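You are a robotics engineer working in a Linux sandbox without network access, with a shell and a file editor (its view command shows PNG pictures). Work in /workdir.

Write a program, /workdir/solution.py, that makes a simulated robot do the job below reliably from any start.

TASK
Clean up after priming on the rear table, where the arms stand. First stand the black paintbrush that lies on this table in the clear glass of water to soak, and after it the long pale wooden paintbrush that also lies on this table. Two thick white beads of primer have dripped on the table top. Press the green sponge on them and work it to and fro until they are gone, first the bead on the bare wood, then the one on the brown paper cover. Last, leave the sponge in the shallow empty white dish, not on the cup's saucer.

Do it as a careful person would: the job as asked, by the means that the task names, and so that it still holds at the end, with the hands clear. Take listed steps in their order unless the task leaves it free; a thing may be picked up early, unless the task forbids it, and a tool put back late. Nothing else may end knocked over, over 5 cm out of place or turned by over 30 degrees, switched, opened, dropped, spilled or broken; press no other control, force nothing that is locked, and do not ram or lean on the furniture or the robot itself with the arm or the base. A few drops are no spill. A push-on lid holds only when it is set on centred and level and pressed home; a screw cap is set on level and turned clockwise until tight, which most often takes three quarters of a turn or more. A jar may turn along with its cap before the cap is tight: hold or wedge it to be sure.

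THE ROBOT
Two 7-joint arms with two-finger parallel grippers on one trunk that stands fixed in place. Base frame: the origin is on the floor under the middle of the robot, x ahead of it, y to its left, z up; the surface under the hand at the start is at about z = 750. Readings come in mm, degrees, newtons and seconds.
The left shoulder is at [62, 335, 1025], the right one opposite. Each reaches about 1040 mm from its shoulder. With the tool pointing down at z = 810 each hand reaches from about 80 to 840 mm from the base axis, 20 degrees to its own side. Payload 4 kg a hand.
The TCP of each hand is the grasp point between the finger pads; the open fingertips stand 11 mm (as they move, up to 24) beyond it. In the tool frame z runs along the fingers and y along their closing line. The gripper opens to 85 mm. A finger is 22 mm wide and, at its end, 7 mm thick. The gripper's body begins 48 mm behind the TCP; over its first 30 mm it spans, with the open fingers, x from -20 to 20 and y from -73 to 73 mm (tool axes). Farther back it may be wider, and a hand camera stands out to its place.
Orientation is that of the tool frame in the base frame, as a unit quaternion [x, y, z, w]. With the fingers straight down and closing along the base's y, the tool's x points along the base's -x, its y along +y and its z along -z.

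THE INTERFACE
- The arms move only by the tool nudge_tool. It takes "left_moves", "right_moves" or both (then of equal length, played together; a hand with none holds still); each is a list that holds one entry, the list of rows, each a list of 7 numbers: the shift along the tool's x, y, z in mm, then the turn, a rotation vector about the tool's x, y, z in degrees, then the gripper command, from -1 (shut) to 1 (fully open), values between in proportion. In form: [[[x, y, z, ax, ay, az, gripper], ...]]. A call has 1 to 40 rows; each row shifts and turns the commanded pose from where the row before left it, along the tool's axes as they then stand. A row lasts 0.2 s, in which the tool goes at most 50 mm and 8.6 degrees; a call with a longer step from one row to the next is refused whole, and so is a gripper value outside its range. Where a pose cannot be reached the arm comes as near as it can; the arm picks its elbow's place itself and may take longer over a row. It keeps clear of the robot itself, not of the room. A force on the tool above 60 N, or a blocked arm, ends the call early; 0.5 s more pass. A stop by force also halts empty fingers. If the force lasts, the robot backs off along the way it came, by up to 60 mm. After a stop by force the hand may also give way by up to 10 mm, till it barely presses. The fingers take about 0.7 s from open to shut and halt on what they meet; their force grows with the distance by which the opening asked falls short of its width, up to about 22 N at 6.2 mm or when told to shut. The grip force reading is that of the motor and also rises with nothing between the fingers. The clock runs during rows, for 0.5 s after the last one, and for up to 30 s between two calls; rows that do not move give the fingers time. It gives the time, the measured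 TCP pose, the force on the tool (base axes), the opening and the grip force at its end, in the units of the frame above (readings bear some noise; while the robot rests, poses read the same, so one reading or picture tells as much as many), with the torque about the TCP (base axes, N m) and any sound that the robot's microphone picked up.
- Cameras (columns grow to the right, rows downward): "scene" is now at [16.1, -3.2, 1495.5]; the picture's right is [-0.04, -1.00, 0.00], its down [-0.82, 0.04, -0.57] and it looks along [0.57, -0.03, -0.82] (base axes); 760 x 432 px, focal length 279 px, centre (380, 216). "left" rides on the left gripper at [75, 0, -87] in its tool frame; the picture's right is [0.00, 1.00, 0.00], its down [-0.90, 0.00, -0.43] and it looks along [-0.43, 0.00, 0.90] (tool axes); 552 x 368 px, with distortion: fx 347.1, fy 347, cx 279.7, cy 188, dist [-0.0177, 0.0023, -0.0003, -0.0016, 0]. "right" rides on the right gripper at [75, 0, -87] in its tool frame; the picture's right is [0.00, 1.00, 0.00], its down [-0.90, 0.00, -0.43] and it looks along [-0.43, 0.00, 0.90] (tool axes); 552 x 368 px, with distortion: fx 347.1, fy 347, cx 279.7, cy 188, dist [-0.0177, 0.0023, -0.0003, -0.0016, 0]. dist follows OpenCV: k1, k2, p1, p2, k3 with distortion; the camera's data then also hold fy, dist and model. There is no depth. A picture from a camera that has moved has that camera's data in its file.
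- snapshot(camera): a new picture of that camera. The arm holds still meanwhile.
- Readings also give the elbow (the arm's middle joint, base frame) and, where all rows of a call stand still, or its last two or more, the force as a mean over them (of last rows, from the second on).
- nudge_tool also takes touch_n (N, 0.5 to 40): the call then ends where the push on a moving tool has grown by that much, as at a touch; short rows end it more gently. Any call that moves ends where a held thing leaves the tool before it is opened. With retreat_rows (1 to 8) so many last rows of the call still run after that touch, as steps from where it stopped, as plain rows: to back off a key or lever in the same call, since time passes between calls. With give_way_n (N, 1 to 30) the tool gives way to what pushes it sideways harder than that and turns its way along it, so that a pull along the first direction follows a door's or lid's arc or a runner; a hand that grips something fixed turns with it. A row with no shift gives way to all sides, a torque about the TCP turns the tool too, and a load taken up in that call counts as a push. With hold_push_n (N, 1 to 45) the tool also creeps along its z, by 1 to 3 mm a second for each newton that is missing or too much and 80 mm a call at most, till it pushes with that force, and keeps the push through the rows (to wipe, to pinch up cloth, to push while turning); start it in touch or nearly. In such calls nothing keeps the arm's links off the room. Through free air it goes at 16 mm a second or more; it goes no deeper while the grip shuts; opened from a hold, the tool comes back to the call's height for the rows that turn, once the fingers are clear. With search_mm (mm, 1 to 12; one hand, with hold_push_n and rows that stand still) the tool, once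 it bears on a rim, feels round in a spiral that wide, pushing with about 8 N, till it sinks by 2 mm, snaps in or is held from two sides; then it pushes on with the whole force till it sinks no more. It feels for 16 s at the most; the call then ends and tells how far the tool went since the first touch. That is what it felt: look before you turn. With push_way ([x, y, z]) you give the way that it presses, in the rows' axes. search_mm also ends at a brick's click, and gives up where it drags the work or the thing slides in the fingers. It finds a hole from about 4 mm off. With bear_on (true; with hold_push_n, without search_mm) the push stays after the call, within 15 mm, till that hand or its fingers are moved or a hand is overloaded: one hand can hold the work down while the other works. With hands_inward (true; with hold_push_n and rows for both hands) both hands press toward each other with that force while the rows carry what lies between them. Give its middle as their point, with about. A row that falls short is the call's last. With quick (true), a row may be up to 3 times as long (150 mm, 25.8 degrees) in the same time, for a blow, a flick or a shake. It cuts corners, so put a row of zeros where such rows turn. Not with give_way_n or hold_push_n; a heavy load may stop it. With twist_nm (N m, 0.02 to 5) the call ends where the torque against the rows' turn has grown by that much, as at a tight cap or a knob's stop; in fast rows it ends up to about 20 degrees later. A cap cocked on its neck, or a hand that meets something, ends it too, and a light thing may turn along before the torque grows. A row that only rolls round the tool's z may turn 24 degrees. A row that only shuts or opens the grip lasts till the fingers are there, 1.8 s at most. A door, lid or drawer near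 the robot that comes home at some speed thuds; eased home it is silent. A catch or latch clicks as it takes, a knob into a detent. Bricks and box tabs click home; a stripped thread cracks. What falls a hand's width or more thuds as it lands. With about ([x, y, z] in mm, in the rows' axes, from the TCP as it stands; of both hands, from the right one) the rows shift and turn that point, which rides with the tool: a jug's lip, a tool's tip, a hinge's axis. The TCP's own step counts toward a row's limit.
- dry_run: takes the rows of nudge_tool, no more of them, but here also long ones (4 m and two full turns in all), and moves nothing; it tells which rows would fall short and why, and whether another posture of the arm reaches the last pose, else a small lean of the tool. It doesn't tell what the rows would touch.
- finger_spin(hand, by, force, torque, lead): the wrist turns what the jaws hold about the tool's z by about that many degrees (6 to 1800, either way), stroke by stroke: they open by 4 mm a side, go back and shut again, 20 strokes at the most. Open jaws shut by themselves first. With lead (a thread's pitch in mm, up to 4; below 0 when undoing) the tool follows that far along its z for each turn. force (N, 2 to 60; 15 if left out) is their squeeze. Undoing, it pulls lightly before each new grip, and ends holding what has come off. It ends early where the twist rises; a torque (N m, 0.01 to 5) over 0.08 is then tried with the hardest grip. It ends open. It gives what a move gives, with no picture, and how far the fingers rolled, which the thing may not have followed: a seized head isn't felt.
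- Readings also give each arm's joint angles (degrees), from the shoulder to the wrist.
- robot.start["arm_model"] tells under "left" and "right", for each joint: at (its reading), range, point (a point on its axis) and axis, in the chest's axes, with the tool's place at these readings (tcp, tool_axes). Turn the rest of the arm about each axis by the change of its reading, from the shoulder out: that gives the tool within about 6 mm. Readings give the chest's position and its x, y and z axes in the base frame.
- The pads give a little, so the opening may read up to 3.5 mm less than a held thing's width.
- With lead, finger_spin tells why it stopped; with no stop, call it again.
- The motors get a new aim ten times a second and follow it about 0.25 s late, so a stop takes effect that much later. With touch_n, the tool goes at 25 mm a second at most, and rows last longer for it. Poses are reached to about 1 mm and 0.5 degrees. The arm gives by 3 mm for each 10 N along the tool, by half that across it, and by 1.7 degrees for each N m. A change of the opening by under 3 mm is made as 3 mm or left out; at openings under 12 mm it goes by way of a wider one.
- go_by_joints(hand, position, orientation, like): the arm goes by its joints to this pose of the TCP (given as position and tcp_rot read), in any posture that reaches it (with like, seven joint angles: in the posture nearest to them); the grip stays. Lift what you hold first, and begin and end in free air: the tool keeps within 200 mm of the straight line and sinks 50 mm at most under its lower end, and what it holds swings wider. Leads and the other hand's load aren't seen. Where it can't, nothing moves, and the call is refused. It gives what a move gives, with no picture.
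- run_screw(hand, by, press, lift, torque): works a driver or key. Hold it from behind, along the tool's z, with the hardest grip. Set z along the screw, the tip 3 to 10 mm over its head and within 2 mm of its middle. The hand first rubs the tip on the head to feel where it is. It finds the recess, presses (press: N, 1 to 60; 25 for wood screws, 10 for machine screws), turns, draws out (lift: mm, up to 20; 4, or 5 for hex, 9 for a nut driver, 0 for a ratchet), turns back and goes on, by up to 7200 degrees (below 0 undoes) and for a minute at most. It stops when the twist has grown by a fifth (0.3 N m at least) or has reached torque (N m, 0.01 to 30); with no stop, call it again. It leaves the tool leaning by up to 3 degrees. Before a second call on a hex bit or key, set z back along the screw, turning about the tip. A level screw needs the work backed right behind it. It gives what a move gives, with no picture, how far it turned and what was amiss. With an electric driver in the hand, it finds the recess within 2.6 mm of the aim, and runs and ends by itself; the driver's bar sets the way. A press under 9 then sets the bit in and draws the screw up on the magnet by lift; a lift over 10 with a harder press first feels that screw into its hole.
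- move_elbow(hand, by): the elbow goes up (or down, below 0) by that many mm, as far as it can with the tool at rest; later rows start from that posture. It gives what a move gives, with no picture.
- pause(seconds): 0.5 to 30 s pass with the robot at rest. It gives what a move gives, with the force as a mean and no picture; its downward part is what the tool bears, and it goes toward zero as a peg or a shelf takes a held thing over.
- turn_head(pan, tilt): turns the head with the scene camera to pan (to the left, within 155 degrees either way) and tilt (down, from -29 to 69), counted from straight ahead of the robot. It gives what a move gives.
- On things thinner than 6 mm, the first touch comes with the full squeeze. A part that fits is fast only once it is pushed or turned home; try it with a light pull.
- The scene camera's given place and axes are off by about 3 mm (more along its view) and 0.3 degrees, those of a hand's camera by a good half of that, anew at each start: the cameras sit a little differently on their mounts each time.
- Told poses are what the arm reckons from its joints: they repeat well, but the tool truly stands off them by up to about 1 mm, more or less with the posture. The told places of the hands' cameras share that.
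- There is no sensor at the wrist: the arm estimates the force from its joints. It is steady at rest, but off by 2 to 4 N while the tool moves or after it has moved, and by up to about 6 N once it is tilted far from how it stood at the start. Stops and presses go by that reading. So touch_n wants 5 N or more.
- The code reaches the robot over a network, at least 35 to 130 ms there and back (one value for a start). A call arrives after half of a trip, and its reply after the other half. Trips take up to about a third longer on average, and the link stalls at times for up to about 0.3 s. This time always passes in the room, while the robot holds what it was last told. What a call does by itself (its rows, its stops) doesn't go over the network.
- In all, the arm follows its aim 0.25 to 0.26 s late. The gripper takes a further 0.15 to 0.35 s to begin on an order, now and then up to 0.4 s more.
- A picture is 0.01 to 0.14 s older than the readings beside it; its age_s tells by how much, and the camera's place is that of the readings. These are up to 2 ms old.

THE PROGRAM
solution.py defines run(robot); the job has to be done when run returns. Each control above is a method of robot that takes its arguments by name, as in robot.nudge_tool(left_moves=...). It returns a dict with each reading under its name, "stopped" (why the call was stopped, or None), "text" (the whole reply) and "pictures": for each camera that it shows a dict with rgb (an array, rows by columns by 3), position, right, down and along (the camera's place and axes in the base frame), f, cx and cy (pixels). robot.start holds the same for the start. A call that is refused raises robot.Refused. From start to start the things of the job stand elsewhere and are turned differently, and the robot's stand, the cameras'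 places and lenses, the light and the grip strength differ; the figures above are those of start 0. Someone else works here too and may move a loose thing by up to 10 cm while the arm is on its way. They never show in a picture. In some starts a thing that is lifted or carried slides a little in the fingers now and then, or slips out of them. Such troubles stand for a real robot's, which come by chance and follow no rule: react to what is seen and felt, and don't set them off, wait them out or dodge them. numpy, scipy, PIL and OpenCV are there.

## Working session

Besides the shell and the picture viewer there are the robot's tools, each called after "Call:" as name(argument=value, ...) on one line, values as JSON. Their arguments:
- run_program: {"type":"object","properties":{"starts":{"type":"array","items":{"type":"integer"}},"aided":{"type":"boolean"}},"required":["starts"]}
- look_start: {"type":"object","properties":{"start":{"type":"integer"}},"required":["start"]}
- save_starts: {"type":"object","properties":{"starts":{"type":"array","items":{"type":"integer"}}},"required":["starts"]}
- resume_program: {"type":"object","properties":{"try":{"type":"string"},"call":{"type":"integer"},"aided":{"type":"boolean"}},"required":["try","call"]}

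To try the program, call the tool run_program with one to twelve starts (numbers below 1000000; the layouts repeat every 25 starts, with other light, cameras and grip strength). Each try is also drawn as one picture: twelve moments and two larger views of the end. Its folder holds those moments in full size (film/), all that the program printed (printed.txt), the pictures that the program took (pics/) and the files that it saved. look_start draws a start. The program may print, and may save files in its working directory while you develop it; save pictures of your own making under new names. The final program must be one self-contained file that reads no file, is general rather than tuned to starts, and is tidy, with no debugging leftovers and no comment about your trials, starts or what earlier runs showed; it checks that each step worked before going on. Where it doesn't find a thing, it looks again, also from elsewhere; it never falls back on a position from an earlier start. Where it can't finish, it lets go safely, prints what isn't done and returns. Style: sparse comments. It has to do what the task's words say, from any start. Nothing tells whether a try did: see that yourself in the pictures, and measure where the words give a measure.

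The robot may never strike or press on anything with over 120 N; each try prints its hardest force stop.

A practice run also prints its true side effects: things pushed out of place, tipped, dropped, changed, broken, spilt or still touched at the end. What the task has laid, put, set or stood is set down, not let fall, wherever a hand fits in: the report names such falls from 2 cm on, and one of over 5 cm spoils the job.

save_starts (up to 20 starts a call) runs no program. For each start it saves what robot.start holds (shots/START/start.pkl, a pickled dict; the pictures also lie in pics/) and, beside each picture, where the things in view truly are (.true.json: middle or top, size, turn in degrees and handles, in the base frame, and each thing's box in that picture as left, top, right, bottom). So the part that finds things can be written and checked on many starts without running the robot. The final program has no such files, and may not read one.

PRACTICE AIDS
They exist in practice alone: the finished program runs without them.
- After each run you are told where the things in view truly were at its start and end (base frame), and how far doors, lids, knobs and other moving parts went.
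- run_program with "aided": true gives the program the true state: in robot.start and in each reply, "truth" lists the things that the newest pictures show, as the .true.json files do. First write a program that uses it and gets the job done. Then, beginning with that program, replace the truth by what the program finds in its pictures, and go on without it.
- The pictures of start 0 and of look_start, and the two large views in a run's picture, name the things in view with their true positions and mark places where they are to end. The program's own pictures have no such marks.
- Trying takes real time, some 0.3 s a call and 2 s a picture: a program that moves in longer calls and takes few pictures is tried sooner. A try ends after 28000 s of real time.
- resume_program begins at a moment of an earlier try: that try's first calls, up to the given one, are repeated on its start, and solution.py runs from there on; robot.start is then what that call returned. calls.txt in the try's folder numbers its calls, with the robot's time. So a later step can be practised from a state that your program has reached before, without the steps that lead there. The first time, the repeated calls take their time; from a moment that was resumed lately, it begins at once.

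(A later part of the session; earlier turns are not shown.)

View /workdir/view/a.png

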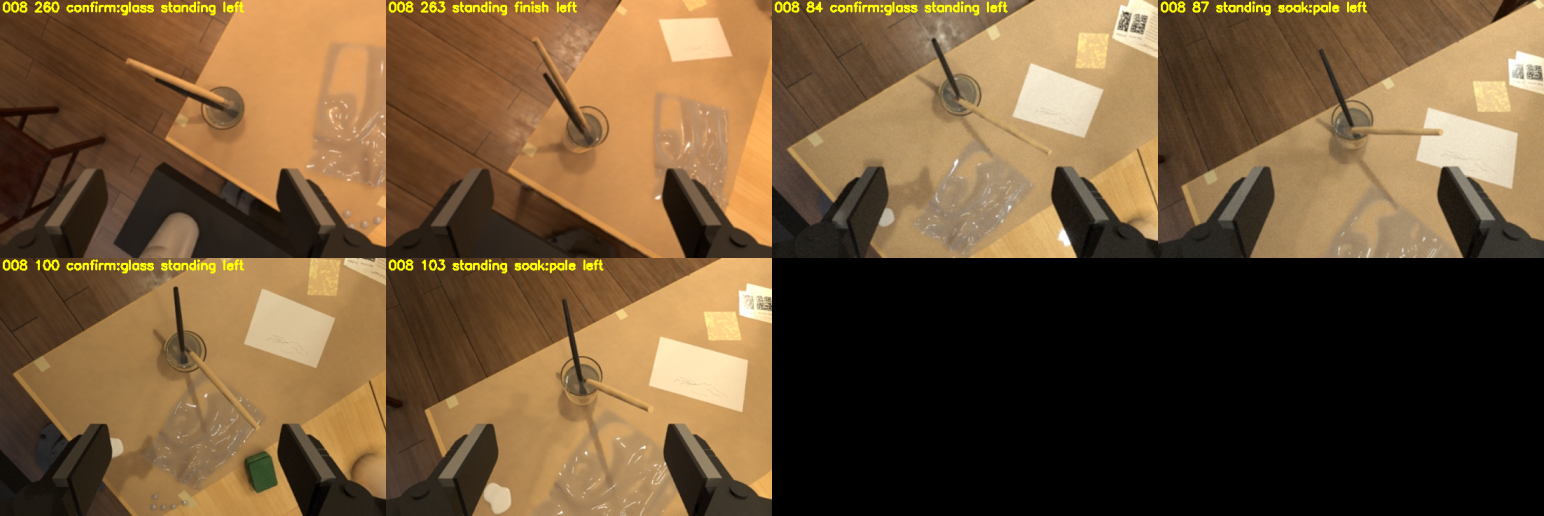

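```bash
cd /workdir && wc -l dev/*.py && cat dev/a_head.py dev/b_kin.py dev/c_view.py
```

```text
   90 dev/a_head.py
  130 dev/b_kin.py
  312 dev/c_find.py
   64 dev/c_view.py
  224 dev/d_body.py
   94 dev/e_plan.py
  507 dev/f_job.py
  118 dev/x_aided.py
   99 dev/x_log.py
 1638 total
"""Stand two paintbrushes in the water glass, wipe up two beads of primer, leave the sponge in the dish."""
from collections import namedtuple
from contextlib import suppress
from functools import partial
from itertools import product

import cv2
import numpy as np
from scipy.spatial.transform import Rotation

HANDS = ("left", "right")
OTHER = {"left": "right", "right": "left"}
SIDE = {"left": 1.0, "right": -1.0}
UP = np.array([0.0, 0.0, 1.0])

# Lengths are in mm, angles in degrees.
TABLE = 750.0
GLASS_RIM, GLASS_FLOOR, GLASS_RADIUS = TABLE + 92, TABLE + 9, 38.5
SPONGE_SIZE = np.array([88.0, 60.0, 31.0])
DISH_RIM, DISH_RADIUS = TABLE + 15, 55.0
ROLL_TOP, ROLL_RADIUS = TABLE + 225, 55.0
CAMERA_AT = np.array([75.0, 0.0, -87.0])
CAMERA_AXES = np.array([[0.0, 1.0, 0.0], [-0.903, 0.0, -0.43], [-0.43, 0.0, 0.903]])
NO_BALLS = np.zeros((0, 4))


class Trouble(Exception):
    """A step did not work."""


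class Slip(Trouble):
    """What a hand held has left it."""


def unit(v):
    v = np.asarray(v, float)
    return v / np.maximum(np.linalg.norm(v, axis=-1, keepdims=True), 1e-9)


def heading(degrees):
    a = np.radians(degrees)
    return np.stack([np.cos(a), np.sin(a), np.zeros_like(a)], -1)


def turned(axis, degrees):
    v = np.asarray(axis, float) * np.radians(degrees)[..., None]
    return Rotation.from_rotvec(v.reshape(-1, 3)).as_matrix().reshape(v.shape + (3,))


def rotvec(R):
    return Rotation.from_matrix(R.reshape(-1, 3, 3)).as_rotvec().reshape(R.shape[:-1])


def flip(R):
    return np.swapaxes(R, -1, -2)


def apply(R, v):
    return (R @ np.asarray(v, float)[..., None])[..., 0]


def frame(x, z):
    x, z = np.broadcast_arrays(x, unit(z))
    y = unit(np.cross(z, x))
    return np.stack([np.cross(y, z), y, z], -1)


def at_height(p, z):
    return np.array([p[0], p[1], z], float)


def level(v):
    return v * [1, 1, 0]


def apart(p, q):
    return np.linalg.norm(level(p - q), axis=-1)


def cheapest(cost, count):
    return np.argsort(cost)[:min(count, np.isfinite(cost).sum())]


def grid(*values):
    return np.array(list(product(*values)), float).T


def finger_reach(opening):
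    return np.interp(opening, [17, 30, 43, 60, 85], [24.2, 23.6, 22.1, 18.9, 11.0])


# ---------------------------------------------------------------- arm model and paths

def hand_balls(opening):
    """Balls (x, y, z, radius) that cover the hand, in the tool frame; the first four are the finger pads."""
    w, tip = opening / 2, finger_reach(opening)
    pads = [(0, s * (w + 3), z, 11) for z in (tip - 11, tip - 28) for s in (1, -1)]
    links = [(0, s * y, z, 20) for y, z in ((w + 12, tip - 50), (34 + 0.45 * w, -64)) for s in (1, -1)]
    body = [(0, 0, -72, 30), (0, 0, -105, 42), (0, 0, -150, 46), (0, 0, -205, 46), (0, 0, -260, 48)]
    cameras = [(78, 0, -98, 27), (52, 0, -125, 24), (52, 25, -165, 30), (52, -25, -165, 30)]
    return np.array(pads + links + body + cameras, float)


class Arm:
    """Kinematics of one arm, for many postures at once."""

    def __init__(self, start, hand):
        model = start["arm_model"][hand]
        axes, origin = np.array(start["chest axes"]), np.array(start["chest position"])
        self.side = SIDE[hand]
        self.at = np.array(model["at"])
        self.low, self.high = np.array(model["range"]).T
        self.points = np.array(model["point"]) @ axes + origin
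        self.axes = unit(np.array(model["axis"]) @ axes)
        self.tcp = np.array(model["tcp"]) @ axes + origin
        x, _, z = np.array(model["tool_axes"]) @ axes
        self.rot = frame(x, z)
        self.cross = np.array([np.cross(np.eye(3), w) for w in self.axes])
        self.shoulder = self.points[1]
        self.wrist_back = np.linalg.norm(self.points[5] - self.tcp)

    def forward(self, q):
        turn = np.radians(q - self.at)
        R = np.broadcast_to(np.eye(3), q.shape[:-1] + (3, 3))
        t = np.zeros(q.shape[:-1] + (3,))
        points, axes = [], []
        for i, K in enumerate(self.cross):
            points.append(R @ self.points[i] + t)
            axes.append(R @ self.axes[i])
            a = turn[..., i, None, None]
            R = R @ (np.eye(3) + np.sin(a) * K + (1 - np.cos(a)) * (K @ K))
            t = points[-1] - R @ self.points[i]
        return R @ self.tcp + t, R @ self.rot, np.stack(points, -2), np.stack(axes, -2)

    def solve(self, q, p, R, steps):
        """Damped least squares from q; spare motion lifts the elbow and eases joints off their ends."""
        for step in range(steps + 1):
            tcp, rot, points, axes = self.forward(q)
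            error = np.concatenate([(p - tcp) / 300, 0.5 * np.cross(flip(rot), flip(R)).sum(-2)], -1)
            if step == steps:
                return q, 300 * np.linalg.norm(error, axis=-1)
            J = flip(np.concatenate([np.cross(axes, tcp[:, None] - points) / 300, axes], -1))
            wish = np.zeros_like(q)
            if step == 0:
                wish[:, :3] = np.cross(axes[:, :3], points[:, 3:4] - points[:, :3]) @ [0, self.side * 4e-4, 1e-3]
                wish += 0.01 * (np.clip(self.low + 25 - q, 0, None) - np.clip(q - self.high + 25, 0, None))
            rest = (error - apply(J, wish))[..., None]
            move = wish + (flip(J) @ np.linalg.solve(J @ flip(J) + 1e-3 * np.eye(6), rest))[..., 0]
            move /= np.maximum(1, np.abs(move).max(-1, keepdims=True) / 0.35)
            q = np.clip(q + np.degrees(move), self.low + 3, self.high - 3)

    def track(self, q, P, R):
        """Postures along paths (path, step, ...), and each path's worst miss."""
        q = np.broadcast_to(q, (len(P), 7))
        postures, worst = [], np.zeros(len(P))
        for k in range(P.shape[1]):
            q, miss = self.solve(q, P[:, k], R[:, k], 4)
            postures.append(q)
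            worst = np.maximum(worst, miss)
        return np.stack(postures, 1), worst

    def stretch(self, p, R):
        return np.linalg.norm(p - self.wrist_back * R[..., 2] - self.shoulder, axis=-1)

    def strain(self, Q):
        """Cost of postures near a joint's end, of much joint travel, and of ending with the wrist bent backward."""
        room = np.minimum(Q - self.low, self.high - Q).min(1)
        tight = np.clip(1 - room / [30, 20, 30, 18, 35, 18, 40], 0, None)
        backward = np.clip((20 - Q[:, -1, 5]) / 60, 0, 1)
        return 4 * (tight ** 2).sum(-1) + np.abs(np.diff(Q, axis=1)).sum((1, 2)) / 400 + 2.5 * backward

    def balls(self, q, opening):
        """Centres and radii of balls that cover the hand and the arm."""
        tcp, rot, points, _ = self.forward(q)
        hand = hand_balls(opening)
        share = np.linspace(0, 1, 6)[:, None]
        links = [points[..., a:a + 1, :] * (1 - share) + points[..., b:b + 1, :] * share for a, b in ((3, 5), (1, 3))]
        centres = np.concatenate([tcp[..., None, :] + hand[:, :3] @ flip(rot)] + links, -2)
        return centres, np.concatenate([hand[:, 3], np.full(6, 52.0), np.full(6, 58.0)])


def sweep(p0, R0, p1, R1, steps, long_way=False, arch=0.0):
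    """Poses after (p0, R0) up to (p1, R1): the tool's z swings the short way and the tool rolls either way round."""
    p0, p1 = np.broadcast_arrays(np.atleast_2d(p0), np.atleast_2d(p1))
    R0, R1 = np.broadcast_to(R0, p0.shape + (3,)), np.broadcast_to(R1, p0.shape + (3,))
    z0, z1 = R0[..., 2], R1[..., 2]
    axis = unit(np.cross(z0, z1))
    swing = np.degrees(np.arccos(np.clip((z0 * z1).sum(-1), -1, 1)))
    left = flip(turned(axis, swing) @ R0) @ R1
    roll = np.degrees(np.arctan2(left[:, 1, 0], left[:, 0, 0]))
    roll = np.where(long_way, roll - np.copysign(360, roll), roll)
    t = np.arange(1, steps + 1) / steps
    P = p0[:, None] + t[:, None] * (p1 - p0)[:, None]
    P[..., 2] += np.reshape(arch, (-1, 1)) * np.sin(np.pi * t) ** 0.7
    return P, turned(axis[:, None], swing[:, None] * t) @ R0[:, None] @ turned(UP, roll[:, None] * t)


def joined(*legs):
    return tuple(np.concatenate(part, 1) for part in zip(*legs))


def gap_to_balls(centres, radii, balls):
    """Least gap between the last axis of given balls and other balls (x, y, z, radius)."""
    gap = np.full(centres.shape[:-1], 1e3)
    for ball in balls:
        gap = np.minimum(gap, np.linalg.norm(centres - ball[:3], axis=-1) - ball[3])
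    return (gap - radii).min(-1)


def gap_to_post(centres, radii, middle, radius, top):
    out = np.linalg.norm(centres[..., :2] - middle[:2], axis=-1) - radius
    over = centres[..., 2] - top
    gap = np.hypot(np.maximum(out, 0), np.maximum(over, 0)) + np.minimum(np.maximum(out, over), 0)
    return (gap - radii).min(-1)


def gap_to_lines(a, b, balls):
    way, offset = (b - a)[..., None, :], balls[:, :3] - a[..., None, :]
    share = np.clip((offset * way).sum(-1) / (way * way).sum(-1), 0.1, 1)
    return (np.linalg.norm(offset - share[..., None] * way, axis=-1) - balls[:, 3]).min(-1)


# ---------------------------------------------------------------- pictures

class View:
    """One picture in log colours; what is hidden reads as nan."""

    def __init__(self, picture):
        self.eye = np.array(picture["position"], float)
        self.axes = np.array([picture["right"], picture["down"], picture["along"]], float)
        self.f = np.array([picture["f"], picture.get("fy", picture["f"])])
        self.centre = np.array([picture["cx"], picture["cy"]]) - 0.5
        self.dist = picture.get("dist", np.zeros(5))
        self.image = np.log(picture["rgb"].astype(np.float32) + 8)

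    def hide(self, shapes):
        mask = np.zeros(self.image.shape[:2], np.uint8)
        for corners in shapes:
            cv2.fillConvexPoly(mask, cv2.convexHull(self.project(corners).astype(np.int32)), 1)
        self.image[mask > 0] = np.nan

    def hide_balls(self, balls, margin=0.0):
        balls = balls[(balls[:, :3] - self.eye) @ self.axes[2] > balls[:, 3] + 10]
        facing = frame(self.axes[0] + 0.1 * self.axes[1], balls[:, :3] - self.eye)
        rings = heading(np.arange(0, 360, 30)) @ flip(facing)
        self.hide(balls[:, None, :3] + (balls[:, None, 3:] + margin) * rings)

    def hide_fingers(self, opening):
        w, tip = opening / 2 - 2, finger_reach(opening) + 3
        parts = [((w, w + 11), (tip, tip - 42)), ((w, w + 20), (tip - 22, tip - 48)),
                 ((w, w + 42), (tip - 44, -50)), ((0, 75), (-46, -60))]
        boxes = [grid((-14, 14), side * np.array(y), z).T for y, z in parts for side in (1, -1)]
        self.hide(self.eye + (np.array(boxes) - CAMERA_AT) @ CAMERA_AXES.T @ self.axes)

    def hide_sponge(self):
        """Hides what is green, and tells its share of the picture."""
        green = is_green(cv2.blur(self.image, (3, 3))).astype(np.uint8)
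        green = cv2.morphologyEx(green, cv2.MORPH_OPEN, np.ones((7, 7)))
        self.image[cv2.dilate(green, np.ones((9, 9))) > 0] = np.nan
        return green.mean()

    def project(self, points):
        local = (points - self.eye) @ self.axes.T
        x, y = np.moveaxis(np.clip(local[..., :2] / np.maximum(local[..., 2:], 1), -3, 3), -1, 0)
        k1, k2, p1, p2, _ = self.dist
        r2 = x * x + y * y
        gain = 1 + k1 * r2 + k2 * r2 * r2
        bent = [x * gain + 2 * p1 * x * y + p2 * (r2 + 2 * x * x), y * gain + 2 * p2 * x * y + p1 * (r2 + 2 * y * y)]
        return np.stack(bent, -1) * self.f + self.centre

    def grain(self, point):
        """Size of a pixel at that point."""
        return (point - self.eye) @ self.axes[2] / self.f[0]

    def sample(self, points):
        pixels = self.project(points).astype(np.float32).reshape(-1, points.shape[-2], 2)
        colours = cv2.remap(self.image, pixels, None, cv2.INTER_LINEAR, borderValue=(np.nan,) * 3)
        return colours.reshape(points.shape)

    def plan(self, middle, half, step):
        """Points of a level square around middle, and their colours."""
        ticks = np.arange(-half, half + step / 2, step)
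        points = middle + np.stack(np.meshgrid(ticks, ticks, [0], indexing="ij"), -1)[:, :, 0]
        return points, self.sample(points)
```

```bash
cd /workdir && cat dev/c_find.py
```

```text
# ---------------------------------------------------------------- finding things

# A brush's axis runs from its bristles to its handle; its outline is the half width along that axis.
Brush = namedtuple("Brush", "name length outline dark")
BLACK = Brush("black brush", 217.0, ([0, 25, 45, 58, 95, 217], [7.8, 7.8, 4.7, 4.7, 5.5, 3.3]), True)
PALE = Brush("pale brush", 272.0, ([0, 28, 42, 64, 110, 272], [8.7, 8.3, 5.0, 5.2, 6.6, 3.6]), False)
Find = namedtuple("Find", "score at axis")
Fit = namedtuple("Fit", "score tip axis")


def brightness(colours):
    return colours.mean(-1)


def whiteness(colours):
    return colours[..., 2] - (colours[..., 0] + colours[..., 1]) / 2


def unlike(difference):
    return np.abs(brightness(difference)) + np.abs(whiteness(difference))


def is_green(colours):
    return colours[..., 1] - colours[..., 0] > 0.1


def surround(values, size):
    """Running median, with the unseen parts filled in."""
    middle = np.nanmedian(values) if np.isfinite(values).any() else 0.0
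    coded = np.clip((np.nan_to_num(values, nan=middle) - middle) * 80 + 128, 0, 255).astype(np.uint8)
    return (cv2.medianBlur(coded, int(size) | 1) - 128.0) / 80 + middle


def peaks(values, spacing, count):
    values = np.nan_to_num(values, nan=-9).astype(np.float32)
    top = np.argwhere((values >= cv2.dilate(values, np.ones((spacing, spacing)))) & (values > 0))
    return top[np.argsort(-values[tuple(top.T)])[:count]]


def in_reach(points):
    return (np.hypot(points[..., 0] - 60, np.abs(points[..., 1]) - 330) < 930) & (points[..., 0] > 140)


def climb(score, start, spans, rounds=4):
    """Best values of a few parameters, on grids that close in."""
    best, spans = np.array(start, float), np.array(spans, float)
    for _ in range(rounds):
        trials = best + grid(*[np.linspace(-span, span, 7) for span in spans]).T
        scores = score(*trials.T)
        best, spans = trials[np.argmax(scores)], spans / 2.2
    return scores.max(), best


def brush_score(view, brush, tip, axis, lying=True, first=2.0, unseen=0.25):
    """How well brushes with these tips and axes fit the picture, up to 1."""
    tip, axis = np.broadcast_arrays(np.atleast_2d(tip), np.atleast_2d(axis))
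    along = np.concatenate([np.arange(first, brush.length - 12, 6), brush.length + np.array([-8, -3, 3, 8]), [-3, -8]])
    spine = tip[:, None] + along[:, None] * axis[:, None]
    across = unit(np.cross(axis[:, None], spine - view.eye))
    half = np.interp(along, *brush.outline)
    blur = np.clip(1.1 * view.grain(spine), 1.4, 3.5)
    inner, outer = np.maximum(half - blur, 0), half + blur
    if lying and not brush.dark:
        inner, outer = np.where(along > 64, 0.3 * half, 0.8 * inner), np.where(along > 64, half + 0.5 * blur, outer + 1)

    def sides(offset):
        return np.stack([view.sample(spine + sign * offset[..., None] * across) for sign in (1, -1)])

    on, off = sides(inner), sides(outer)
    weight = np.ones(len(along))
    if brush.dark:
        fit = np.tanh(brightness(off - on) / (0.8 if lying else 0.4))
    elif lying:
        too_white = np.clip((whiteness(on - sides(outer + 9)).max(0) - 0.14) / 0.12, 0, 1)
        handle = np.tanh(brightness(on - off) / 0.12) - too_white
        fit = np.where(along > 64, handle, np.tanh(whiteness(on - off) / 0.22))
        weight[along < 64] = 2.2
    else:
        # In the air the pale brush may be lighter or darker than what is behind it, but is of one colour.
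        fit = np.tanh(np.maximum(unlike(on - off) - 1.4 * unlike(sides(outer + 1.5 * blur) - off), 0) / 0.1)
        fit = np.where(np.isnan(fit), 0.7 * fit[::-1], fit)
        colour = np.ma.masked_invalid(np.fmax(*on))
        odd = (colour - np.ma.median(colour[:, along > 64], 1, keepdims=True)).filled(0)
        fit *= np.where(along > 64, np.exp(-(np.abs(brightness(odd)) / 0.6 + np.abs(whiteness(odd)) / 0.2) ** 2), 1)
    fit = np.nan_to_num(np.maximum(0.8 * fit.min(0) + 0.2 * fit.max(0), -0.2), nan=unseen)
    beyond = (along < 0) | (along > brush.length)
    weight[beyond] *= -1
    weight[-2:] *= first < 10
    return np.where(beyond, np.maximum(fit, 0), fit) @ weight / weight[~beyond].sum()


def fit_lying(view, brush, middle, axis, spans, unseen=0.25):
    """The best fit of a lying brush within spans (along, across, turn) of a guess."""
    def pose(ahead, aside, turn):
        return middle + ahead[:, None] * axis + aside[:, None] * np.cross(UP, axis), apply(turned(UP, turn), axis)

    def score(*values):
        at, way = pose(*values)
        return brush_score(view, brush, at - way * brush.length / 2, way, unseen=unseen)

    best, values = climb(score, [0, 0, 0], spans)
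    return Find(best, *(v[0] for v in pose(*values[:, None])))


def fit_held(view, brush, tip, axis, pinch, hinge):
    """A brush in the fingers: it may have slid along itself or across the pads, or turned about their closing line."""
    def pose(slide, shift, turn):
        R = turned(hinge, turn)
        moved = tip - pinch + slide[:, None] * axis + shift[:, None] * np.cross(hinge, axis)
        return pinch + apply(R, moved), apply(R, axis)

    def score(*values):
        return brush_score(view, brush, *pose(*values), lying=False) - np.abs(values[0]) / 1000

    kept, best = climb(score, [0, 0, 0], (4, 3, 1.5), 3)
    trials = grid(np.arange(-36, 37, 6), np.arange(-8, 9, 2), np.arange(-36, 37, 1.0))
    moved, other = climb(score, trials[:, np.argmax(score(*trials))], (5, 2, 1), 3)
    if moved > max(kept + 0.08, 0.47):
        kept, best = moved, other
    return Fit(kept, *(v[0] for v in pose(*best[:, None])))


def fit_standing(views, brush, glass):
    """A brush that leans on the rim of the glass with its tip on the bottom."""
    def pose(azimuth, aside, foot):
        out, across = heading(azimuth), heading(azimuth + 90)
        tip = at_height(glass, GLASS_FLOOR + 1) - foot[:, None] * out + aside[:, None] * across
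        lip = np.sqrt(31 ** 2 - np.minimum(np.abs(aside), 30) ** 2)
        return tip, unit((foot + lip)[:, None] * out + (GLASS_RIM - GLASS_FLOOR) * UP)

    def score(*values):
        return np.mean([brush_score(view, brush, *pose(*values), lying=False, first=90) for view in views], 0)

    trials = grid(np.arange(0, 360, 3), np.arange(-18, 19, 3), (12, 20, 28))
    best, values = climb(score, trials[:, np.argmax(score(*trials))], (3, 3, 4), 3)
    return Fit(best, *(v[0] for v in pose(*values[:, None])))


def find_brushes(brush, view, middle, half):
    points, colours = view.plan(at_height(middle, TABLE + 5.5), half, 2.0)
    cue = -brightness(colours) if brush.dark else whiteness(colours)
    cue = np.nan_to_num(cue - surround(cue, 21))
    cue = cv2.GaussianBlur(cue, (0, 0), 2) - 0.8 * np.maximum(cv2.GaussianBlur(cue, (0, 0), 9), 0)
    seeds = points[tuple(peaks(np.where(in_reach(points), cue, 0), 15, 60).T)]
    if not len(seeds):
        return []
    axes = heading(np.arange(0, 360, 2.0))
    scores = np.array([brush_score(view, brush, seed - 35 * axes, axes, unseen=0) for seed in seeds])
    finds = []
    for i in np.argsort(-scores.max(1))[:6]:
        axis = axes[np.argmax(scores[i])]
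        rough = fit_lying(view, brush, seeds[i] + (brush.length / 2 - 35) * axis, axis, (20, 6, 3))
        ahead, way = grid(np.arange(-120, 121, 4), (1, -1))
        middles, ways = rough.at + ahead[:, None] * rough.axis, way[:, None] * rough.axis
        k = np.argmax(brush_score(view, brush, middles - ways * brush.length / 2, ways))
        finds.append(fit_lying(view, brush, middles[k], ways[k], (6, 2, 1.5)))
    return finds


def find_rings(view, middle, half, radius, width, cue, count=3):
    """Circles of this radius about which cue(inside, on, outside) holds all round."""
    def scan(middle, half, step):
        pad = int((radius + 3 * width) / step) + 2
        points, colours = view.plan(middle, (int(half / step) + pad) * step, step)
        n = len(points) - 2 * pad
        total, seen = np.zeros((2, n, n))
        for way in heading(np.arange(0, 360, 10.0))[:, :2]:
            corners = [pad + np.round(way * r / step).astype(int) for r in (radius - width, radius, radius + width)]
            value = cue(*(colours[i:i + n, j:j + n] for i, j in corners))
            total += np.nan_to_num(np.clip(value, -0.3, 1))
            seen += np.isfinite(value)
        return points[pad:-pad, pad:-pad], total / (0.5 * np.maximum(seen, 18) + 18)

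    points, score = scan(middle, half, 1.7)
    finds = []
    for i, j in peaks(np.where(in_reach(points), score, 0), 21, count):
        near, fine = scan(points[i, j], 7, 0.5)
        share = np.maximum(fine - 0.93 * fine.max(), 0) + 1e-9
        finds.append(Find(fine.max(), np.average(near.reshape(-1, 3), 0, share.ravel()), heading(0.0)))
    return finds


def find_glasses(view, middle, half):
    def dark_rim(inside, on, outside):
        return np.tanh(np.minimum(brightness(inside - on), brightness(outside - on)) / 0.25)
    return find_rings(view, at_height(middle, GLASS_RIM - 1), half, GLASS_RADIUS, 4.0, dark_rim)


def find_dishes(view, middle, half):
    def white_edge(inside, _, outside):
        return np.tanh(whiteness(inside - outside) / 0.4)
    return find_rings(view, at_height(middle, DISH_RIM), half, DISH_RADIUS, 3.5, white_edge)


def find_rolls(view, middle, half):
    def white_top(core, paper, outside):
        return np.tanh(np.minimum(brightness(paper - core) / 0.6, (paper - outside)[..., 2] / 0.2))
    return find_rings(view, at_height(middle, ROLL_TOP), half, 36.0, 25.0, white_top)


def blobs(mask, points, least, most):
    step = points[1, 0, 0] - points[0, 0, 0]
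    mask = cv2.morphologyEx(mask.astype(np.uint8), cv2.MORPH_OPEN, np.ones((3, 3)))
    count, labels, stats, _ = cv2.connectedComponentsWithStats(mask)
    for i in range(1, count):
        if least < stats[i, 4] * step ** 2 < most and in_reach(points[labels == i].mean(0)):
            yield labels == i, stats[i, 4] * step ** 2


def ring_round(mask, inner, outer):
    distance = cv2.distanceTransform((~mask).astype(np.uint8), cv2.DIST_L2, 3)
    return (distance > inner) & (distance <= outer)


def find_sponges(view, middle, half, base=TABLE):
    """Green boxes; the outline seen is that of the top face together with the bottom face."""
    top = base + SPONGE_SIZE[2]
    points, colours = view.plan(at_height(middle, top), half, 1.0)
    ways, finds = heading(np.arange(0, 360, 10.0)), []
    shrink = (view.eye[2] - top) / (view.eye[2] - base - 2)
    for mask, area in blobs(is_green(colours), points, 2200, 14000):
        extent = (points[mask] @ ways.T).max(0) + 0.5
        centre = points[mask].mean(0)

        def fit(x, y, turn):
            length, width = np.abs(heading(turn) @ ways.T), np.abs(heading(turn + 90) @ ways.T)
            face = np.stack([x, y], -1) @ ways[:, :2].T + 7
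            face += (SPONGE_SIZE[0] / 2 - 7) * length + (SPONGE_SIZE[1] / 2 - 7) * width
            foot = ways @ view.eye * (1 - shrink) + shrink * face
            return -np.abs(np.maximum(face, foot) - extent).mean(-1)

        misfit, (x, y, turn) = max((climb(fit, [*centre[:2], turn], (18, 18, 30), 6) for turn in (0, 60, 120)),
                                   key=lambda result: result[0])
        whole = np.isfinite(colours[ring_round(mask, 0, 4), 0]).mean()
        finds.append(Find(whole ** 2 / (1 - misfit / 4), np.array([x, y, base]), heading(turn)))
    return finds


def find_beads(view, middle, half):
    points, colours = view.plan(at_height(middle, TABLE + 1), half, 1.5)
    white = whiteness(colours)
    blue = colours[..., 2]
    mask = (white - surround(white, 91) > 0.14) & (blue - surround(blue, 91) > 0.2)
    finds = []
    for blob, area in blobs(mask, points, 700, 3800):
        ring = ring_round(blob, 3, 9)
        contrast = np.nanmedian(white[blob]) - white[ring]
        lighter = np.median(blue[blob]) - blue[ring]
        spread, axes = np.linalg.eigh(np.cov(points[blob][:, :2].T))
        solid = area / (4 * np.pi * np.sqrt(spread.prod()))
        score = ((contrast > 0.12) & (lighter > 0.2)).mean() * min(1, solid / 0.93) ** 4
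        score *= np.exp(-np.log(area / 1900) ** 2) * min(1, 1.7 * np.sqrt(spread[0] / spread[1]))
        finds.append(Find(score, at_height(points[blob].mean(0), TABLE), at_height(axes[:, 1], 0)))
    return finds


def white_marks(view, middle):
    """Points of the table round middle, which of them are whiter than the surface about them, and which are seen."""
    points, colours = view.plan(at_height(middle, TABLE), 110, 0.8)
    colours = cv2.GaussianBlur(colours, (0, 0), 1.0)
    # Red is left out: it may be at its limit in bright light.
    white, blue = colours[..., 2] - colours[..., 1], colours[..., 2]
    thick = (white - surround(white, 161) > 0.17) & (blue - surround(blue, 161) > -0.25)
    faint = (white - surround(white, 41) > 0.085) & (blue - surround(blue, 41) > 0.15)
    seen = ~ring_round(np.isnan(white) | (np.nan_to_num(np.nanmedian(blue) - blue) > 1.0), -1, 4)
    return points, (thick | faint) & seen, seen


def off_plain(view, points):
    """Where the surface differs in hue from that about it: film, tape and the table's edge."""
    colours = cv2.GaussianBlur(view.sample(points), (0, 0), 1.5)
    white = colours[..., 2] - colours[..., 1]
    return np.abs(white - surround(white, 161)) > 0.08


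def yellowness(view, middle):
    """Of the table round a point; bare wood has more of it than brown paper."""
    ring = view.sample(middle + np.array([38, 46, 54])[:, None, None] * heading(np.arange(0, 360, 10)))
    yellow = (ring[..., 1] - ring[..., 2])[np.isfinite(ring[..., 0])]
    return np.median(yellow) if len(yellow) else np.nan


def clutter(view, points):
    """Roughly, how much lies on the table at each point: 0 where it is bare, up to 1, as beyond its edges."""
    places, colours = view.plan(np.array([600, -100, TABLE]), 750, 3.0)
    light = brightness(colours)
    busy = np.nan_to_num((np.nanmedian(light[150:300, 170:380]) - light) / 0.25 - 1.4, nan=0.3)
    for cue, size, scale in ((whiteness(colours), 15, 0.12), (whiteness(colours), 91, 0.25), (light, 15, 0.3)):
        busy = np.maximum(busy, np.nan_to_num(np.abs(cue - surround(cue, size)) / scale - 0.4))
    busy = np.minimum(3 * cv2.GaussianBlur(np.clip(busy, 0, 1), (0, 0), 3), 1)
    index = np.clip(np.round((points - places[0, 0])[..., :2] / 3).astype(int), 0, len(busy) - 1)
    return busy[index[..., 0], index[..., 1]]


# How each thing is found, the score that makes it sure, its half length and width, and the distance to look from.
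Thing = namedtuple("Thing", "name find sure half distance")
GLASS = Thing("glass", find_glasses, 0.45, (45, 45), 380)
DISH = Thing("dish", find_dishes, 0.5, (58, 58), 360)
SPONGE = Thing("sponge", find_sponges, 0.35, (55, 42), 300)
BEAD = Thing("bead of primer", find_beads, 0.7, (45, 45), 290)
LYING = {brush.name: Thing(brush.name, partial(find_brushes, brush), 0.62, (brush.length / 2 + 12, 20), 320)
         for brush in (BLACK, PALE)}


def strongest(finds):
    return max(finds, key=lambda find: find.score, default=Find(0.0, np.zeros(3), heading(0.0)))


def extremes(thing, find):
    ahead, aside = thing.half[0] * find.axis, thing.half[1] * np.cross(UP, find.axis)
    return find.at + np.array([0 * ahead, ahead, -ahead, aside, -aside])
```

```bash
cd /workdir && cat dev/d_body.py dev/e_plan.py
```

```text
# ---------------------------------------------------------------- moving

Routes = namedtuple("Routes", "cost P R Q goal")
WAY_STEPS = 16
ORDINARY = [-50, 15, 0, 75, 0, 90, 0]


class Body:
    """The robot's arms, and what they have to keep clear of."""

    def __init__(self, robot):
        self.robot = robot
        self.now = robot.start
        self.arms = {hand: Arm(robot.start, hand) for hand in HANDS}
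        self.opening = {hand: 85.0 for hand in HANDS}
        self.load = {hand: NO_BALLS for hand in HANDS}
        self.claimed = {hand: NO_BALLS for hand in HANDS}
        self.posts = {"mast": (np.zeros(3), 60.0, 1600.0)}
        self.rods = {}
        self.dice, self.whim = np.random.default_rng(0), 0.0

    def pose(self, hand):
        return np.array(self.now[hand + "_position"]), Rotation.from_quat(self.now[hand + "_tcp_rot"]).as_matrix()

    def joints(self, hand):
        return np.array(self.now[hand + "_joint angles"])

    def width(self, hand):
        return self.now[hand + "_opening"]

    def balls(self, hand, q=None):
        centres, radii = self.arms[hand].balls(self.joints(hand) if q is None else q, self.width(hand))
        return np.vstack([np.column_stack([centres, radii]), [*(self.arms[hand].shoulder - 90 * UP), 60]])

    def room_of(self, hand):
        """Balls of an arm, of what it holds and of the room that it is about to need."""
        p, R = self.pose(hand)
        load = self.load[hand][::2]
        return np.vstack([self.balls(hand), np.column_stack([p + load[:, :3] @ R.T, load[:, 3]]), self.claimed[hand]])

    def gap(self, centres, radii):
        gaps = [gap_to_post(centres, radii, *post) for post in self.posts.values()]
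        return np.min(gaps + [gap_to_balls(centres, radii, balls) for balls in self.rods.values()], 0)

    def rate(self, hand, P, R, q=None, opening=None, load=None, close=None):
        """Cost of each path, and its postures. From the step close on, fingers and load may come up to the work."""
        arm = self.arms[hand]
        Q, miss = arm.track(self.joints(hand) if q is None else q, P, R)
        cost = np.where(miss < 1.5, arm.strain(Q), np.inf)
        live = np.flatnonzero(miss < 1.5)
        if not len(live):
            return cost, Q
        steps = np.arange(P.shape[1])
        excused = 1e3 * (steps >= (len(steps) if close is None else close))
        centres, radii = arm.balls(Q[live], opening or max(self.width(hand), self.opening[hand]))
        height = centres[..., 2] - radii - TABLE
        other = self.room_of(OTHER[hand])
        checks = [(self.gap(centres, radii), 4, 45),
                  (gap_to_balls(centres, radii, other), 35, 90),
                  (height[..., 6:].min(-1), 32, 66),
                  (height.min(-1) + excused, 64, 85)]
        load = self.load[hand] if load is None else load
        if len(load):
            centres, radii = P[live, :, None] + load[:, :3] @ flip(R[live]), load[:, 3]
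            checks += [(self.gap(centres, radii) + excused, 8, 25),
                       (gap_to_balls(centres, radii, other), 35, 70),
                       ((centres[..., 2] - radii).min(-1) - TABLE + excused, 64, 85)]
        for gap, least, ample in checks:
            # A path may begin closer than is allowed, if it gets no worse.
            least = np.where(steps < WAY_STEPS // 4, np.minimum(least, gap[:, :1] - 2), least)
            cost[live] += np.where((gap < least).any(1), np.inf, 3 * np.clip(1 - gap.min(1) / ample, 0, 1) ** 2)
        return cost, Q

    def rows(self, hand, P, R):
        p, rot = self.pose(hand)
        P, R = np.vstack([p, P]), np.concatenate([rot[None], R])
        shifts = apply(flip(R[:-1]), np.diff(P, axis=0))
        turns = np.degrees(rotvec(flip(R[:-1]) @ R[1:]))
        return np.column_stack([shifts, turns, np.full(len(shifts), self.opening[hand] / 42.5 - 1)])

    def best(self, hand, routes):
        """Index of a cheap route that the robot agrees it can follow, or None; whim varies the choice on a retry."""
        for i in cheapest(routes.cost + self.whim * self.dice.random(len(routes.cost)), 12):
            try:
                reply = self.robot.dry_run(**{hand + "_moves": [self.rows(hand, routes.P[i], routes.R[i]).tolist()]})
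            except self.robot.Refused:
                continue
            if "short" not in reply["text"]:
                return i
        return None

    def send(self, hand, rows, **options):
        """Plays rows; tells whether they were stopped."""
        for part in np.array_split(rows, -(-len(rows) // 40)):
            try:
                self.now = self.robot.nudge_tool(**{hand + "_moves": [part.tolist()]}, **options)
            except self.robot.Refused as refusal:
                raise Trouble(f"a move was refused: {refusal}") from None
            if self.now["stopped"]:
                if "left the tool" in self.now["stopped"]:
                    raise Slip("what was held slipped out of the fingers")
                return True
        return False

    def follow(self, hand, P, R, pace=1.0):
        """Goes through the poses, easing in and out; tells whether it was stopped."""
        p, rot = self.pose(hand)
        P, R = np.vstack([p, P]), np.concatenate([rot[None], R])
        turns = rotvec(flip(R[:-1]) @ R[1:])
        effort = np.maximum(np.linalg.norm(np.diff(P, axis=0), axis=1) / 44, np.linalg.norm(turns, axis=1) / 0.13)
        clock = np.concatenate([[0], np.cumsum(effort / pace + 1e-6)])
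        n = int(clock[-1]) + 3
        speed = np.minimum(np.minimum(np.arange(1, n + 1), np.arange(n, 0, -1)), 2)
        t = np.cumsum(speed) / speed.sum() * clock[-1]
        k = np.clip(np.searchsorted(clock, t) - 1, 0, len(effort) - 1)
        share = ((t - clock[k]) / np.diff(clock)[k])[:, None]
        P, R = P[k] + share * (P[k + 1] - P[k]), R[k] @ Rotation.from_rotvec(share * turns[k]).as_matrix()
        return self.send(hand, self.rows(hand, P, R))

    def go(self, hand, P, R, pace=1.0):
        """Follows a path to its end."""
        if self.follow(hand, P, R, pace):
            raise Trouble(f"the {hand} arm was stopped: {self.now['stopped']}")
        p, rot = self.pose(hand)
        if np.linalg.norm(p - P[-1]) > 12 or np.linalg.norm(rotvec(rot.T @ R[-1])) > 0.08:
            raise Trouble(f"the {hand} arm fell short of its goal")

    def move(self, hand, points, R=None, pace=1.0):
        P = np.atleast_2d(points)
        self.go(hand, P, np.tile(self.pose(hand)[1] if R is None else R, (len(P), 1, 1)), pace)

    def feel(self, hand, goal, force=5.0, step=1.0):
        """Creeps toward goal until a touch; gives the distance that is left."""
        p, R = self.pose(hand)
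        n = max(1, round(np.linalg.norm(goal - p) / step))
        self.send(hand, self.rows(hand, np.linspace(p, goal, n + 1)[1:], np.tile(R, (n, 1, 1))), touch_n=force)
        return np.linalg.norm(goal - self.pose(hand)[0])

    def fingers(self, hand, opening):
        self.opening[hand] = min(opening, 85)
        self.send(hand, np.tile([0, 0, 0, 0, 0, 0, self.opening[hand] / 42.5 - 1], (3, 1)))

    def routes(self, hand, stops, R, price, few, opening=None, arches=(0, 90)):
        """Ways to the first stop of a few goals, and on through their other stops, which are close to the work."""
        goal, long_way, arch = grid(few, (0, 1), arches)
        goal, stops = goal.astype(int), stops.reshape(len(R), -1, 3)
        onward = stops[goal, 1:], np.repeat(R[goal, None], stops.shape[1] - 1, 1)
        P, RR = joined(sweep(*self.pose(hand), stops[goal, 0], R[goal], WAY_STEPS, long_way > 0, arch), onward)
        cost, Q = self.rate(hand, P, RR, opening=opening, close=WAY_STEPS)
        return Routes(cost + arch / 300 + price[goal], P, RR, Q, goal)

    def travel(self, hand, stops, R, price, opening=None):
        """Goes to the first stop of the best goal and gives its index, or None if none can be reached."""
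        order = cheapest(price + self.whim * self.dice.random(len(price)), 400)
        low, high = (0, 90), (170, 250)
        for few, arches in ((order[:30], low), (order[30:160], low), (order[:30], high), (order[160:], low)):
            if len(few):
                routes = self.routes(hand, stops, R, price, few, opening, arches)
                i = self.best(hand, routes)
                if i is not None:
                    self.opening[hand] = opening or self.opening[hand]
                    self.go(hand, routes.P[i, :WAY_STEPS], routes.R[i, :WAY_STEPS], 0.8 if len(self.load[hand]) else 1)
                    return routes.goal[i]
        return None

    def back_off(self, hand, distance):
        p, R = self.pose(hand)
        self.follow(hand, (p - distance * R[:, 2])[None], R[None], 0.4)

    def park(self, hand):
        """Takes the hand out to its own side, high and clear of the head camera's view."""
        spot = np.array([270, 660 * SIDE[hand], 1160])
        if np.linalg.norm(self.pose(hand)[0] - spot) < 10:
            return
        R = frame(heading(SIDE[hand] * np.arange(-30, 151, 30)), -UP)
        if self.travel(hand, np.tile(spot, (len(R), 1)), R, np.abs(np.arange(-90, 91, 30)) / 90, 85) is None:
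            self.unwind(hand, spot, R[3])

    def unwind(self, hand, p, R):
        """Rises, then goes by the joints to a pose, in an ordinary posture."""
        here, rot = self.pose(hand)
        if here[2] < 1100:
            way = UP + 0.3 * unit(level(self.arms[hand].shoulder - here))
            self.follow(hand, (here + (1100 - here[2]) * way)[None], rot[None])
        for goal, posture in product((p, p + [130, -200 * SIDE[hand], 60]), ({"like": ORDINARY}, {})):
            try:
                self.now = self.robot.go_by_joints(hand=hand, position=goal.tolist(),
                                                   orientation=Rotation.from_matrix(R).as_quat().tolist(), **posture)
                return
            except self.robot.Refused:
                continue
        raise Trouble(f"the {hand} arm found no way back")

    def aim(self, hand, points, distance, slants, avoid=(), facing=None):
        """Brings the hand's camera to see the points, past its load, from elsewhere than the eyes to avoid and if
        it can from along facing; tells whether it got there."""
        target, loaded = (points.min(0) + points.max(0)) / 2, len(self.load[hand]) > 0
        trials = grid(slants, range(0, 360, 30), range(0, 360, 30), (1, 1.25, 1.5), (-0.55, 0.55) if loaded else (0,))
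        slant, azimuth, roll, far, aside = trials[:, (trials[0] > 0) | (trials[1] == 0)]
        back = apply(turned(heading(azimuth), slant), UP)
        sight = np.column_stack([aside, np.full(len(aside), -0.13), np.ones(len(aside))]) @ CAMERA_AXES
        R = frame(heading(roll), -back) @ flip(frame([1, 0, 0], sight))
        eye = target + back * distance * far[:, None]
        p = eye - apply(R, CAMERA_AT)
        x, y, z = np.moveaxis((points - eye[:, None]) @ R @ CAMERA_AXES.T, -1, 0)
        u, v = np.abs(x / z), y / z
        free = (u > 0.35) & (v < 0.2) if loaded else (v < 0.14) | (u < 0.3) & (v < 0.45)
        cost = (slant / 35) ** 2 + 2 * (far - 1) + 8 * (1 - (free & (u < 0.76) & (v > -0.49)).mean(1))
        cost += 0.4 * np.linalg.norm(rotvec(self.pose(hand)[1].T @ R), axis=1) + 2 * (1 + R[:, 2, 2])
        other = self.room_of(OTHER[hand])
        for balls, weight in [(other, 10)] + [(balls, 4) for balls in self.rods.values()]:
            cost += weight * np.clip(1 - gap_to_lines(points, eye[:, None], balls) / 15, 0, 1).mean(1)
        for earlier in avoid:
            cost += 6 * np.clip(1 - np.linalg.norm(eye - earlier, axis=1) / (0.5 * distance), 0, 1)
        if facing is not None:
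            cost += 5 * (1 - np.abs(back @ facing))
        palm = hand_balls(85)
        centres = p[:, None] + palm[:, :3] @ flip(R)
        room = np.minimum(self.gap(centres, palm[:, 3]), gap_to_balls(centres, palm[:, 3], other) - 35)
        cost += 3 * np.clip(1 - room / 50, 0, 1) ** 2
        cost[(self.arms[hand].stretch(p, R) > 715) | (room < 5)] = np.inf
        return self.travel(hand, p, R, cost, None if loaded else 85) is not None


# ---------------------------------------------------------------- grasps and places

LIFT = 95.0
FIRM_ROLL = 10
SPONGE_GRIP = 38.0
GRIP_HEIGHT, WIPE_HEIGHT = 11.0, 5.0
OVER, INSIDE = 17, 20
STROKES = np.array([(1, 0), (-1, 0), (1, 0), (-1, 0), (-1, 1), (1, 1), (-1, 1), (1, 1), (1, -1), (-1, -1), (1, -1),
                    (-1, -1), (-0.7, 1), (0, -1), (0.7, 1), (0.7, -1), (0, 0)]) * [24.0, 17.0]


def brush_balls(brush, tip, axis):
    along = np.linspace(7, brush.length - 4, 30)
    centres = tip[..., None, :] + along[:, None] * axis[..., None, :]
    radii = np.interp(along, *brush.outline) + 0.5
    return np.concatenate([centres, np.broadcast_to(radii[:, None], centres.shape[:-1] + (1,))], -1)


def sponge_balls(found):
    ahead, aside = grid((-28, 0, 28), (-14, 14))
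    centres = found.at + ahead[:, None] * found.axis + aside[:, None] * np.cross(UP, found.axis) + 13 * UP
    return np.column_stack([centres, np.full(len(centres), 20.0)])


def down_to(p, hover):
    """Stops from p + hover down to p."""
    return p[:, None] + np.linspace(1, 0, 4)[:, None] * np.reshape(hover, (-1, 1, 3))


def brush_grasps(brush, found, most_roll):
    """Tool poses that pinch a lying brush with the fingertips at the table, and a price for each."""
    share, pitch, roll, way = grid((0.58, 0.66, 0.74), range(-24, 25, 12), range(-most_roll, most_roll + 1, 5), (1, -1))
    R = turned(found.axis, roll) @ turned(np.cross(UP, found.axis), pitch) @ frame(way[:, None] * found.axis, -UP)
    half = np.interp(share * brush.length, *brush.outline)
    spot = at_height(found.at, TABLE) + (share[:, None] - 0.5) * brush.length * found.axis + half[:, None] * UP
    corner = 11 * np.abs(R[:, 2, 0]) + (half + 7) * np.abs(R[:, 2, 1])
    back = finger_reach(0) + (half - corner) / R[:, 2, 2]
    price = (pitch / 14) ** 2 + (roll / 6) ** 2 + np.abs(roll) / 10 + (share - 0.58) * 5
    return spot - back[:, None] * R[..., 2], R, price


def sponge_grasps(found):
    """Tool poses that take the sponge across its width, leaning so that the hand reaches far, and their prices."""
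    pitch, way = grid((-15, -25, -5, 10), (1, -1))
    R = frame(way[:, None] * found.axis, -UP)
    R = turned(R[..., 1], pitch) @ R
    tips = found.at + (GRIP_HEIGHT + 11 * np.abs(R[:, 2, :1])) * UP
    return tips - finger_reach(SPONGE_GRIP) * R[..., 2], R, ((pitch + 15) / 8) ** 2


def brush_stands(body, brush, glass):
    """Ways to lean a brush in the glass: where its tip starts and ends, its axis, and a price for each."""
    azimuth, aside = grid(range(0, 360, 15), (0, -10, 10, -16, 16) if body.rods else (0,))
    out, across = heading(azimuth), heading(azimuth + 90)
    foot, lip = np.sqrt(21 ** 2 - aside ** 2), np.sqrt(28 ** 2 - aside ** 2)
    end = at_height(glass, GLASS_FLOOR + 4) - foot[:, None] * out + aside[:, None] * across
    depth = GLASS_RIM - end[0, 2]
    axis = unit((foot + lip)[:, None] * out + depth * UP)
    begin = end + (foot[:, None] * out + depth * UP) * (depth + 32) / depth
    price = np.abs(aside) / 16
    for balls in body.rods.values():
        own = brush_balls(brush, np.linspace(begin, end, 9, axis=1), axis[:, None])
        price += np.clip(1 - gap_to_balls(own[..., :3], own[..., 3], balls).min(1) / 5, 0, None) * 1.5
    return begin, end, axis, price


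def stand_routes(body, hand, brush, glass, beads, q, p, R, held, count):
    """Routes from the pose (p, R) for a brush that is held so in the tool frame, leaning away from the beads.
    At step OVER it is over the glass and at INSIDE in it; then the hand draws back."""
    begin, end, lean, price = brush_stands(body, brush, glass)
    for bead in beads:
        price = price + 4 * np.clip(1 - apart(end + 200 * lean, bead.find.at) / 230, 0, 1)
    stand, spin = grid(range(len(end)), range(-105, 106, 15))
    stand = stand.astype(int)
    goal = turned(lean[stand], spin) @ frame(-UP, lean[stand]) @ frame(UP, held.axis).T
    over, down = begin[stand] - apply(goal, held.tip), end[stand] - apply(goal, held.tip)
    palm = hand_balls(45)
    room = body.gap(down[:, None] + palm[:, :3] @ flip(goal), palm[:, 3])
    price = price[stand] + 1.2 * (spin / 90) ** 2
    rough = price + 3 * np.clip(1 - room / 45, 0, 1) ** 2 + 0.4 * np.linalg.norm(rotvec(R.T @ goal), axis=1)
    stretch = np.array([body.arms[hand].stretch(over, goal), body.arms[hand].stretch(down, goal)])
    rough += np.clip(stretch.max(0) - 690, 0, None) / 30 + np.clip(380 - stretch.min(0), 0, None) / 60
    rough[(stretch.max(0) > 731) | (room < 5) | (goal[:, 2, 2] > 0.1)] = np.inf
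    if not np.isfinite(rough).any():
        return Routes(np.array([np.inf]), None, None, None, None)
    i, long_way, arch = grid(cheapest(rough, count), (0, 1), (15, 110))
    i = i.astype(int)
    P, RR = joined(sweep(p, R, over[i], goal[i], OVER + 1, long_way > 0, arch),
                   sweep(over[i], goal[i], down[i], goal[i], INSIDE - OVER),
                   sweep(down[i], goal[i], down[i] - 65 * goal[i, :, 2], goal[i], 2))
    cost, Q = body.rate(hand, P, RR, q, 35, brush_balls(brush, held.tip, held.axis), close=OVER + 1)
    return Routes(cost + price[i] + arch / 300, P, RR, Q, i)
```

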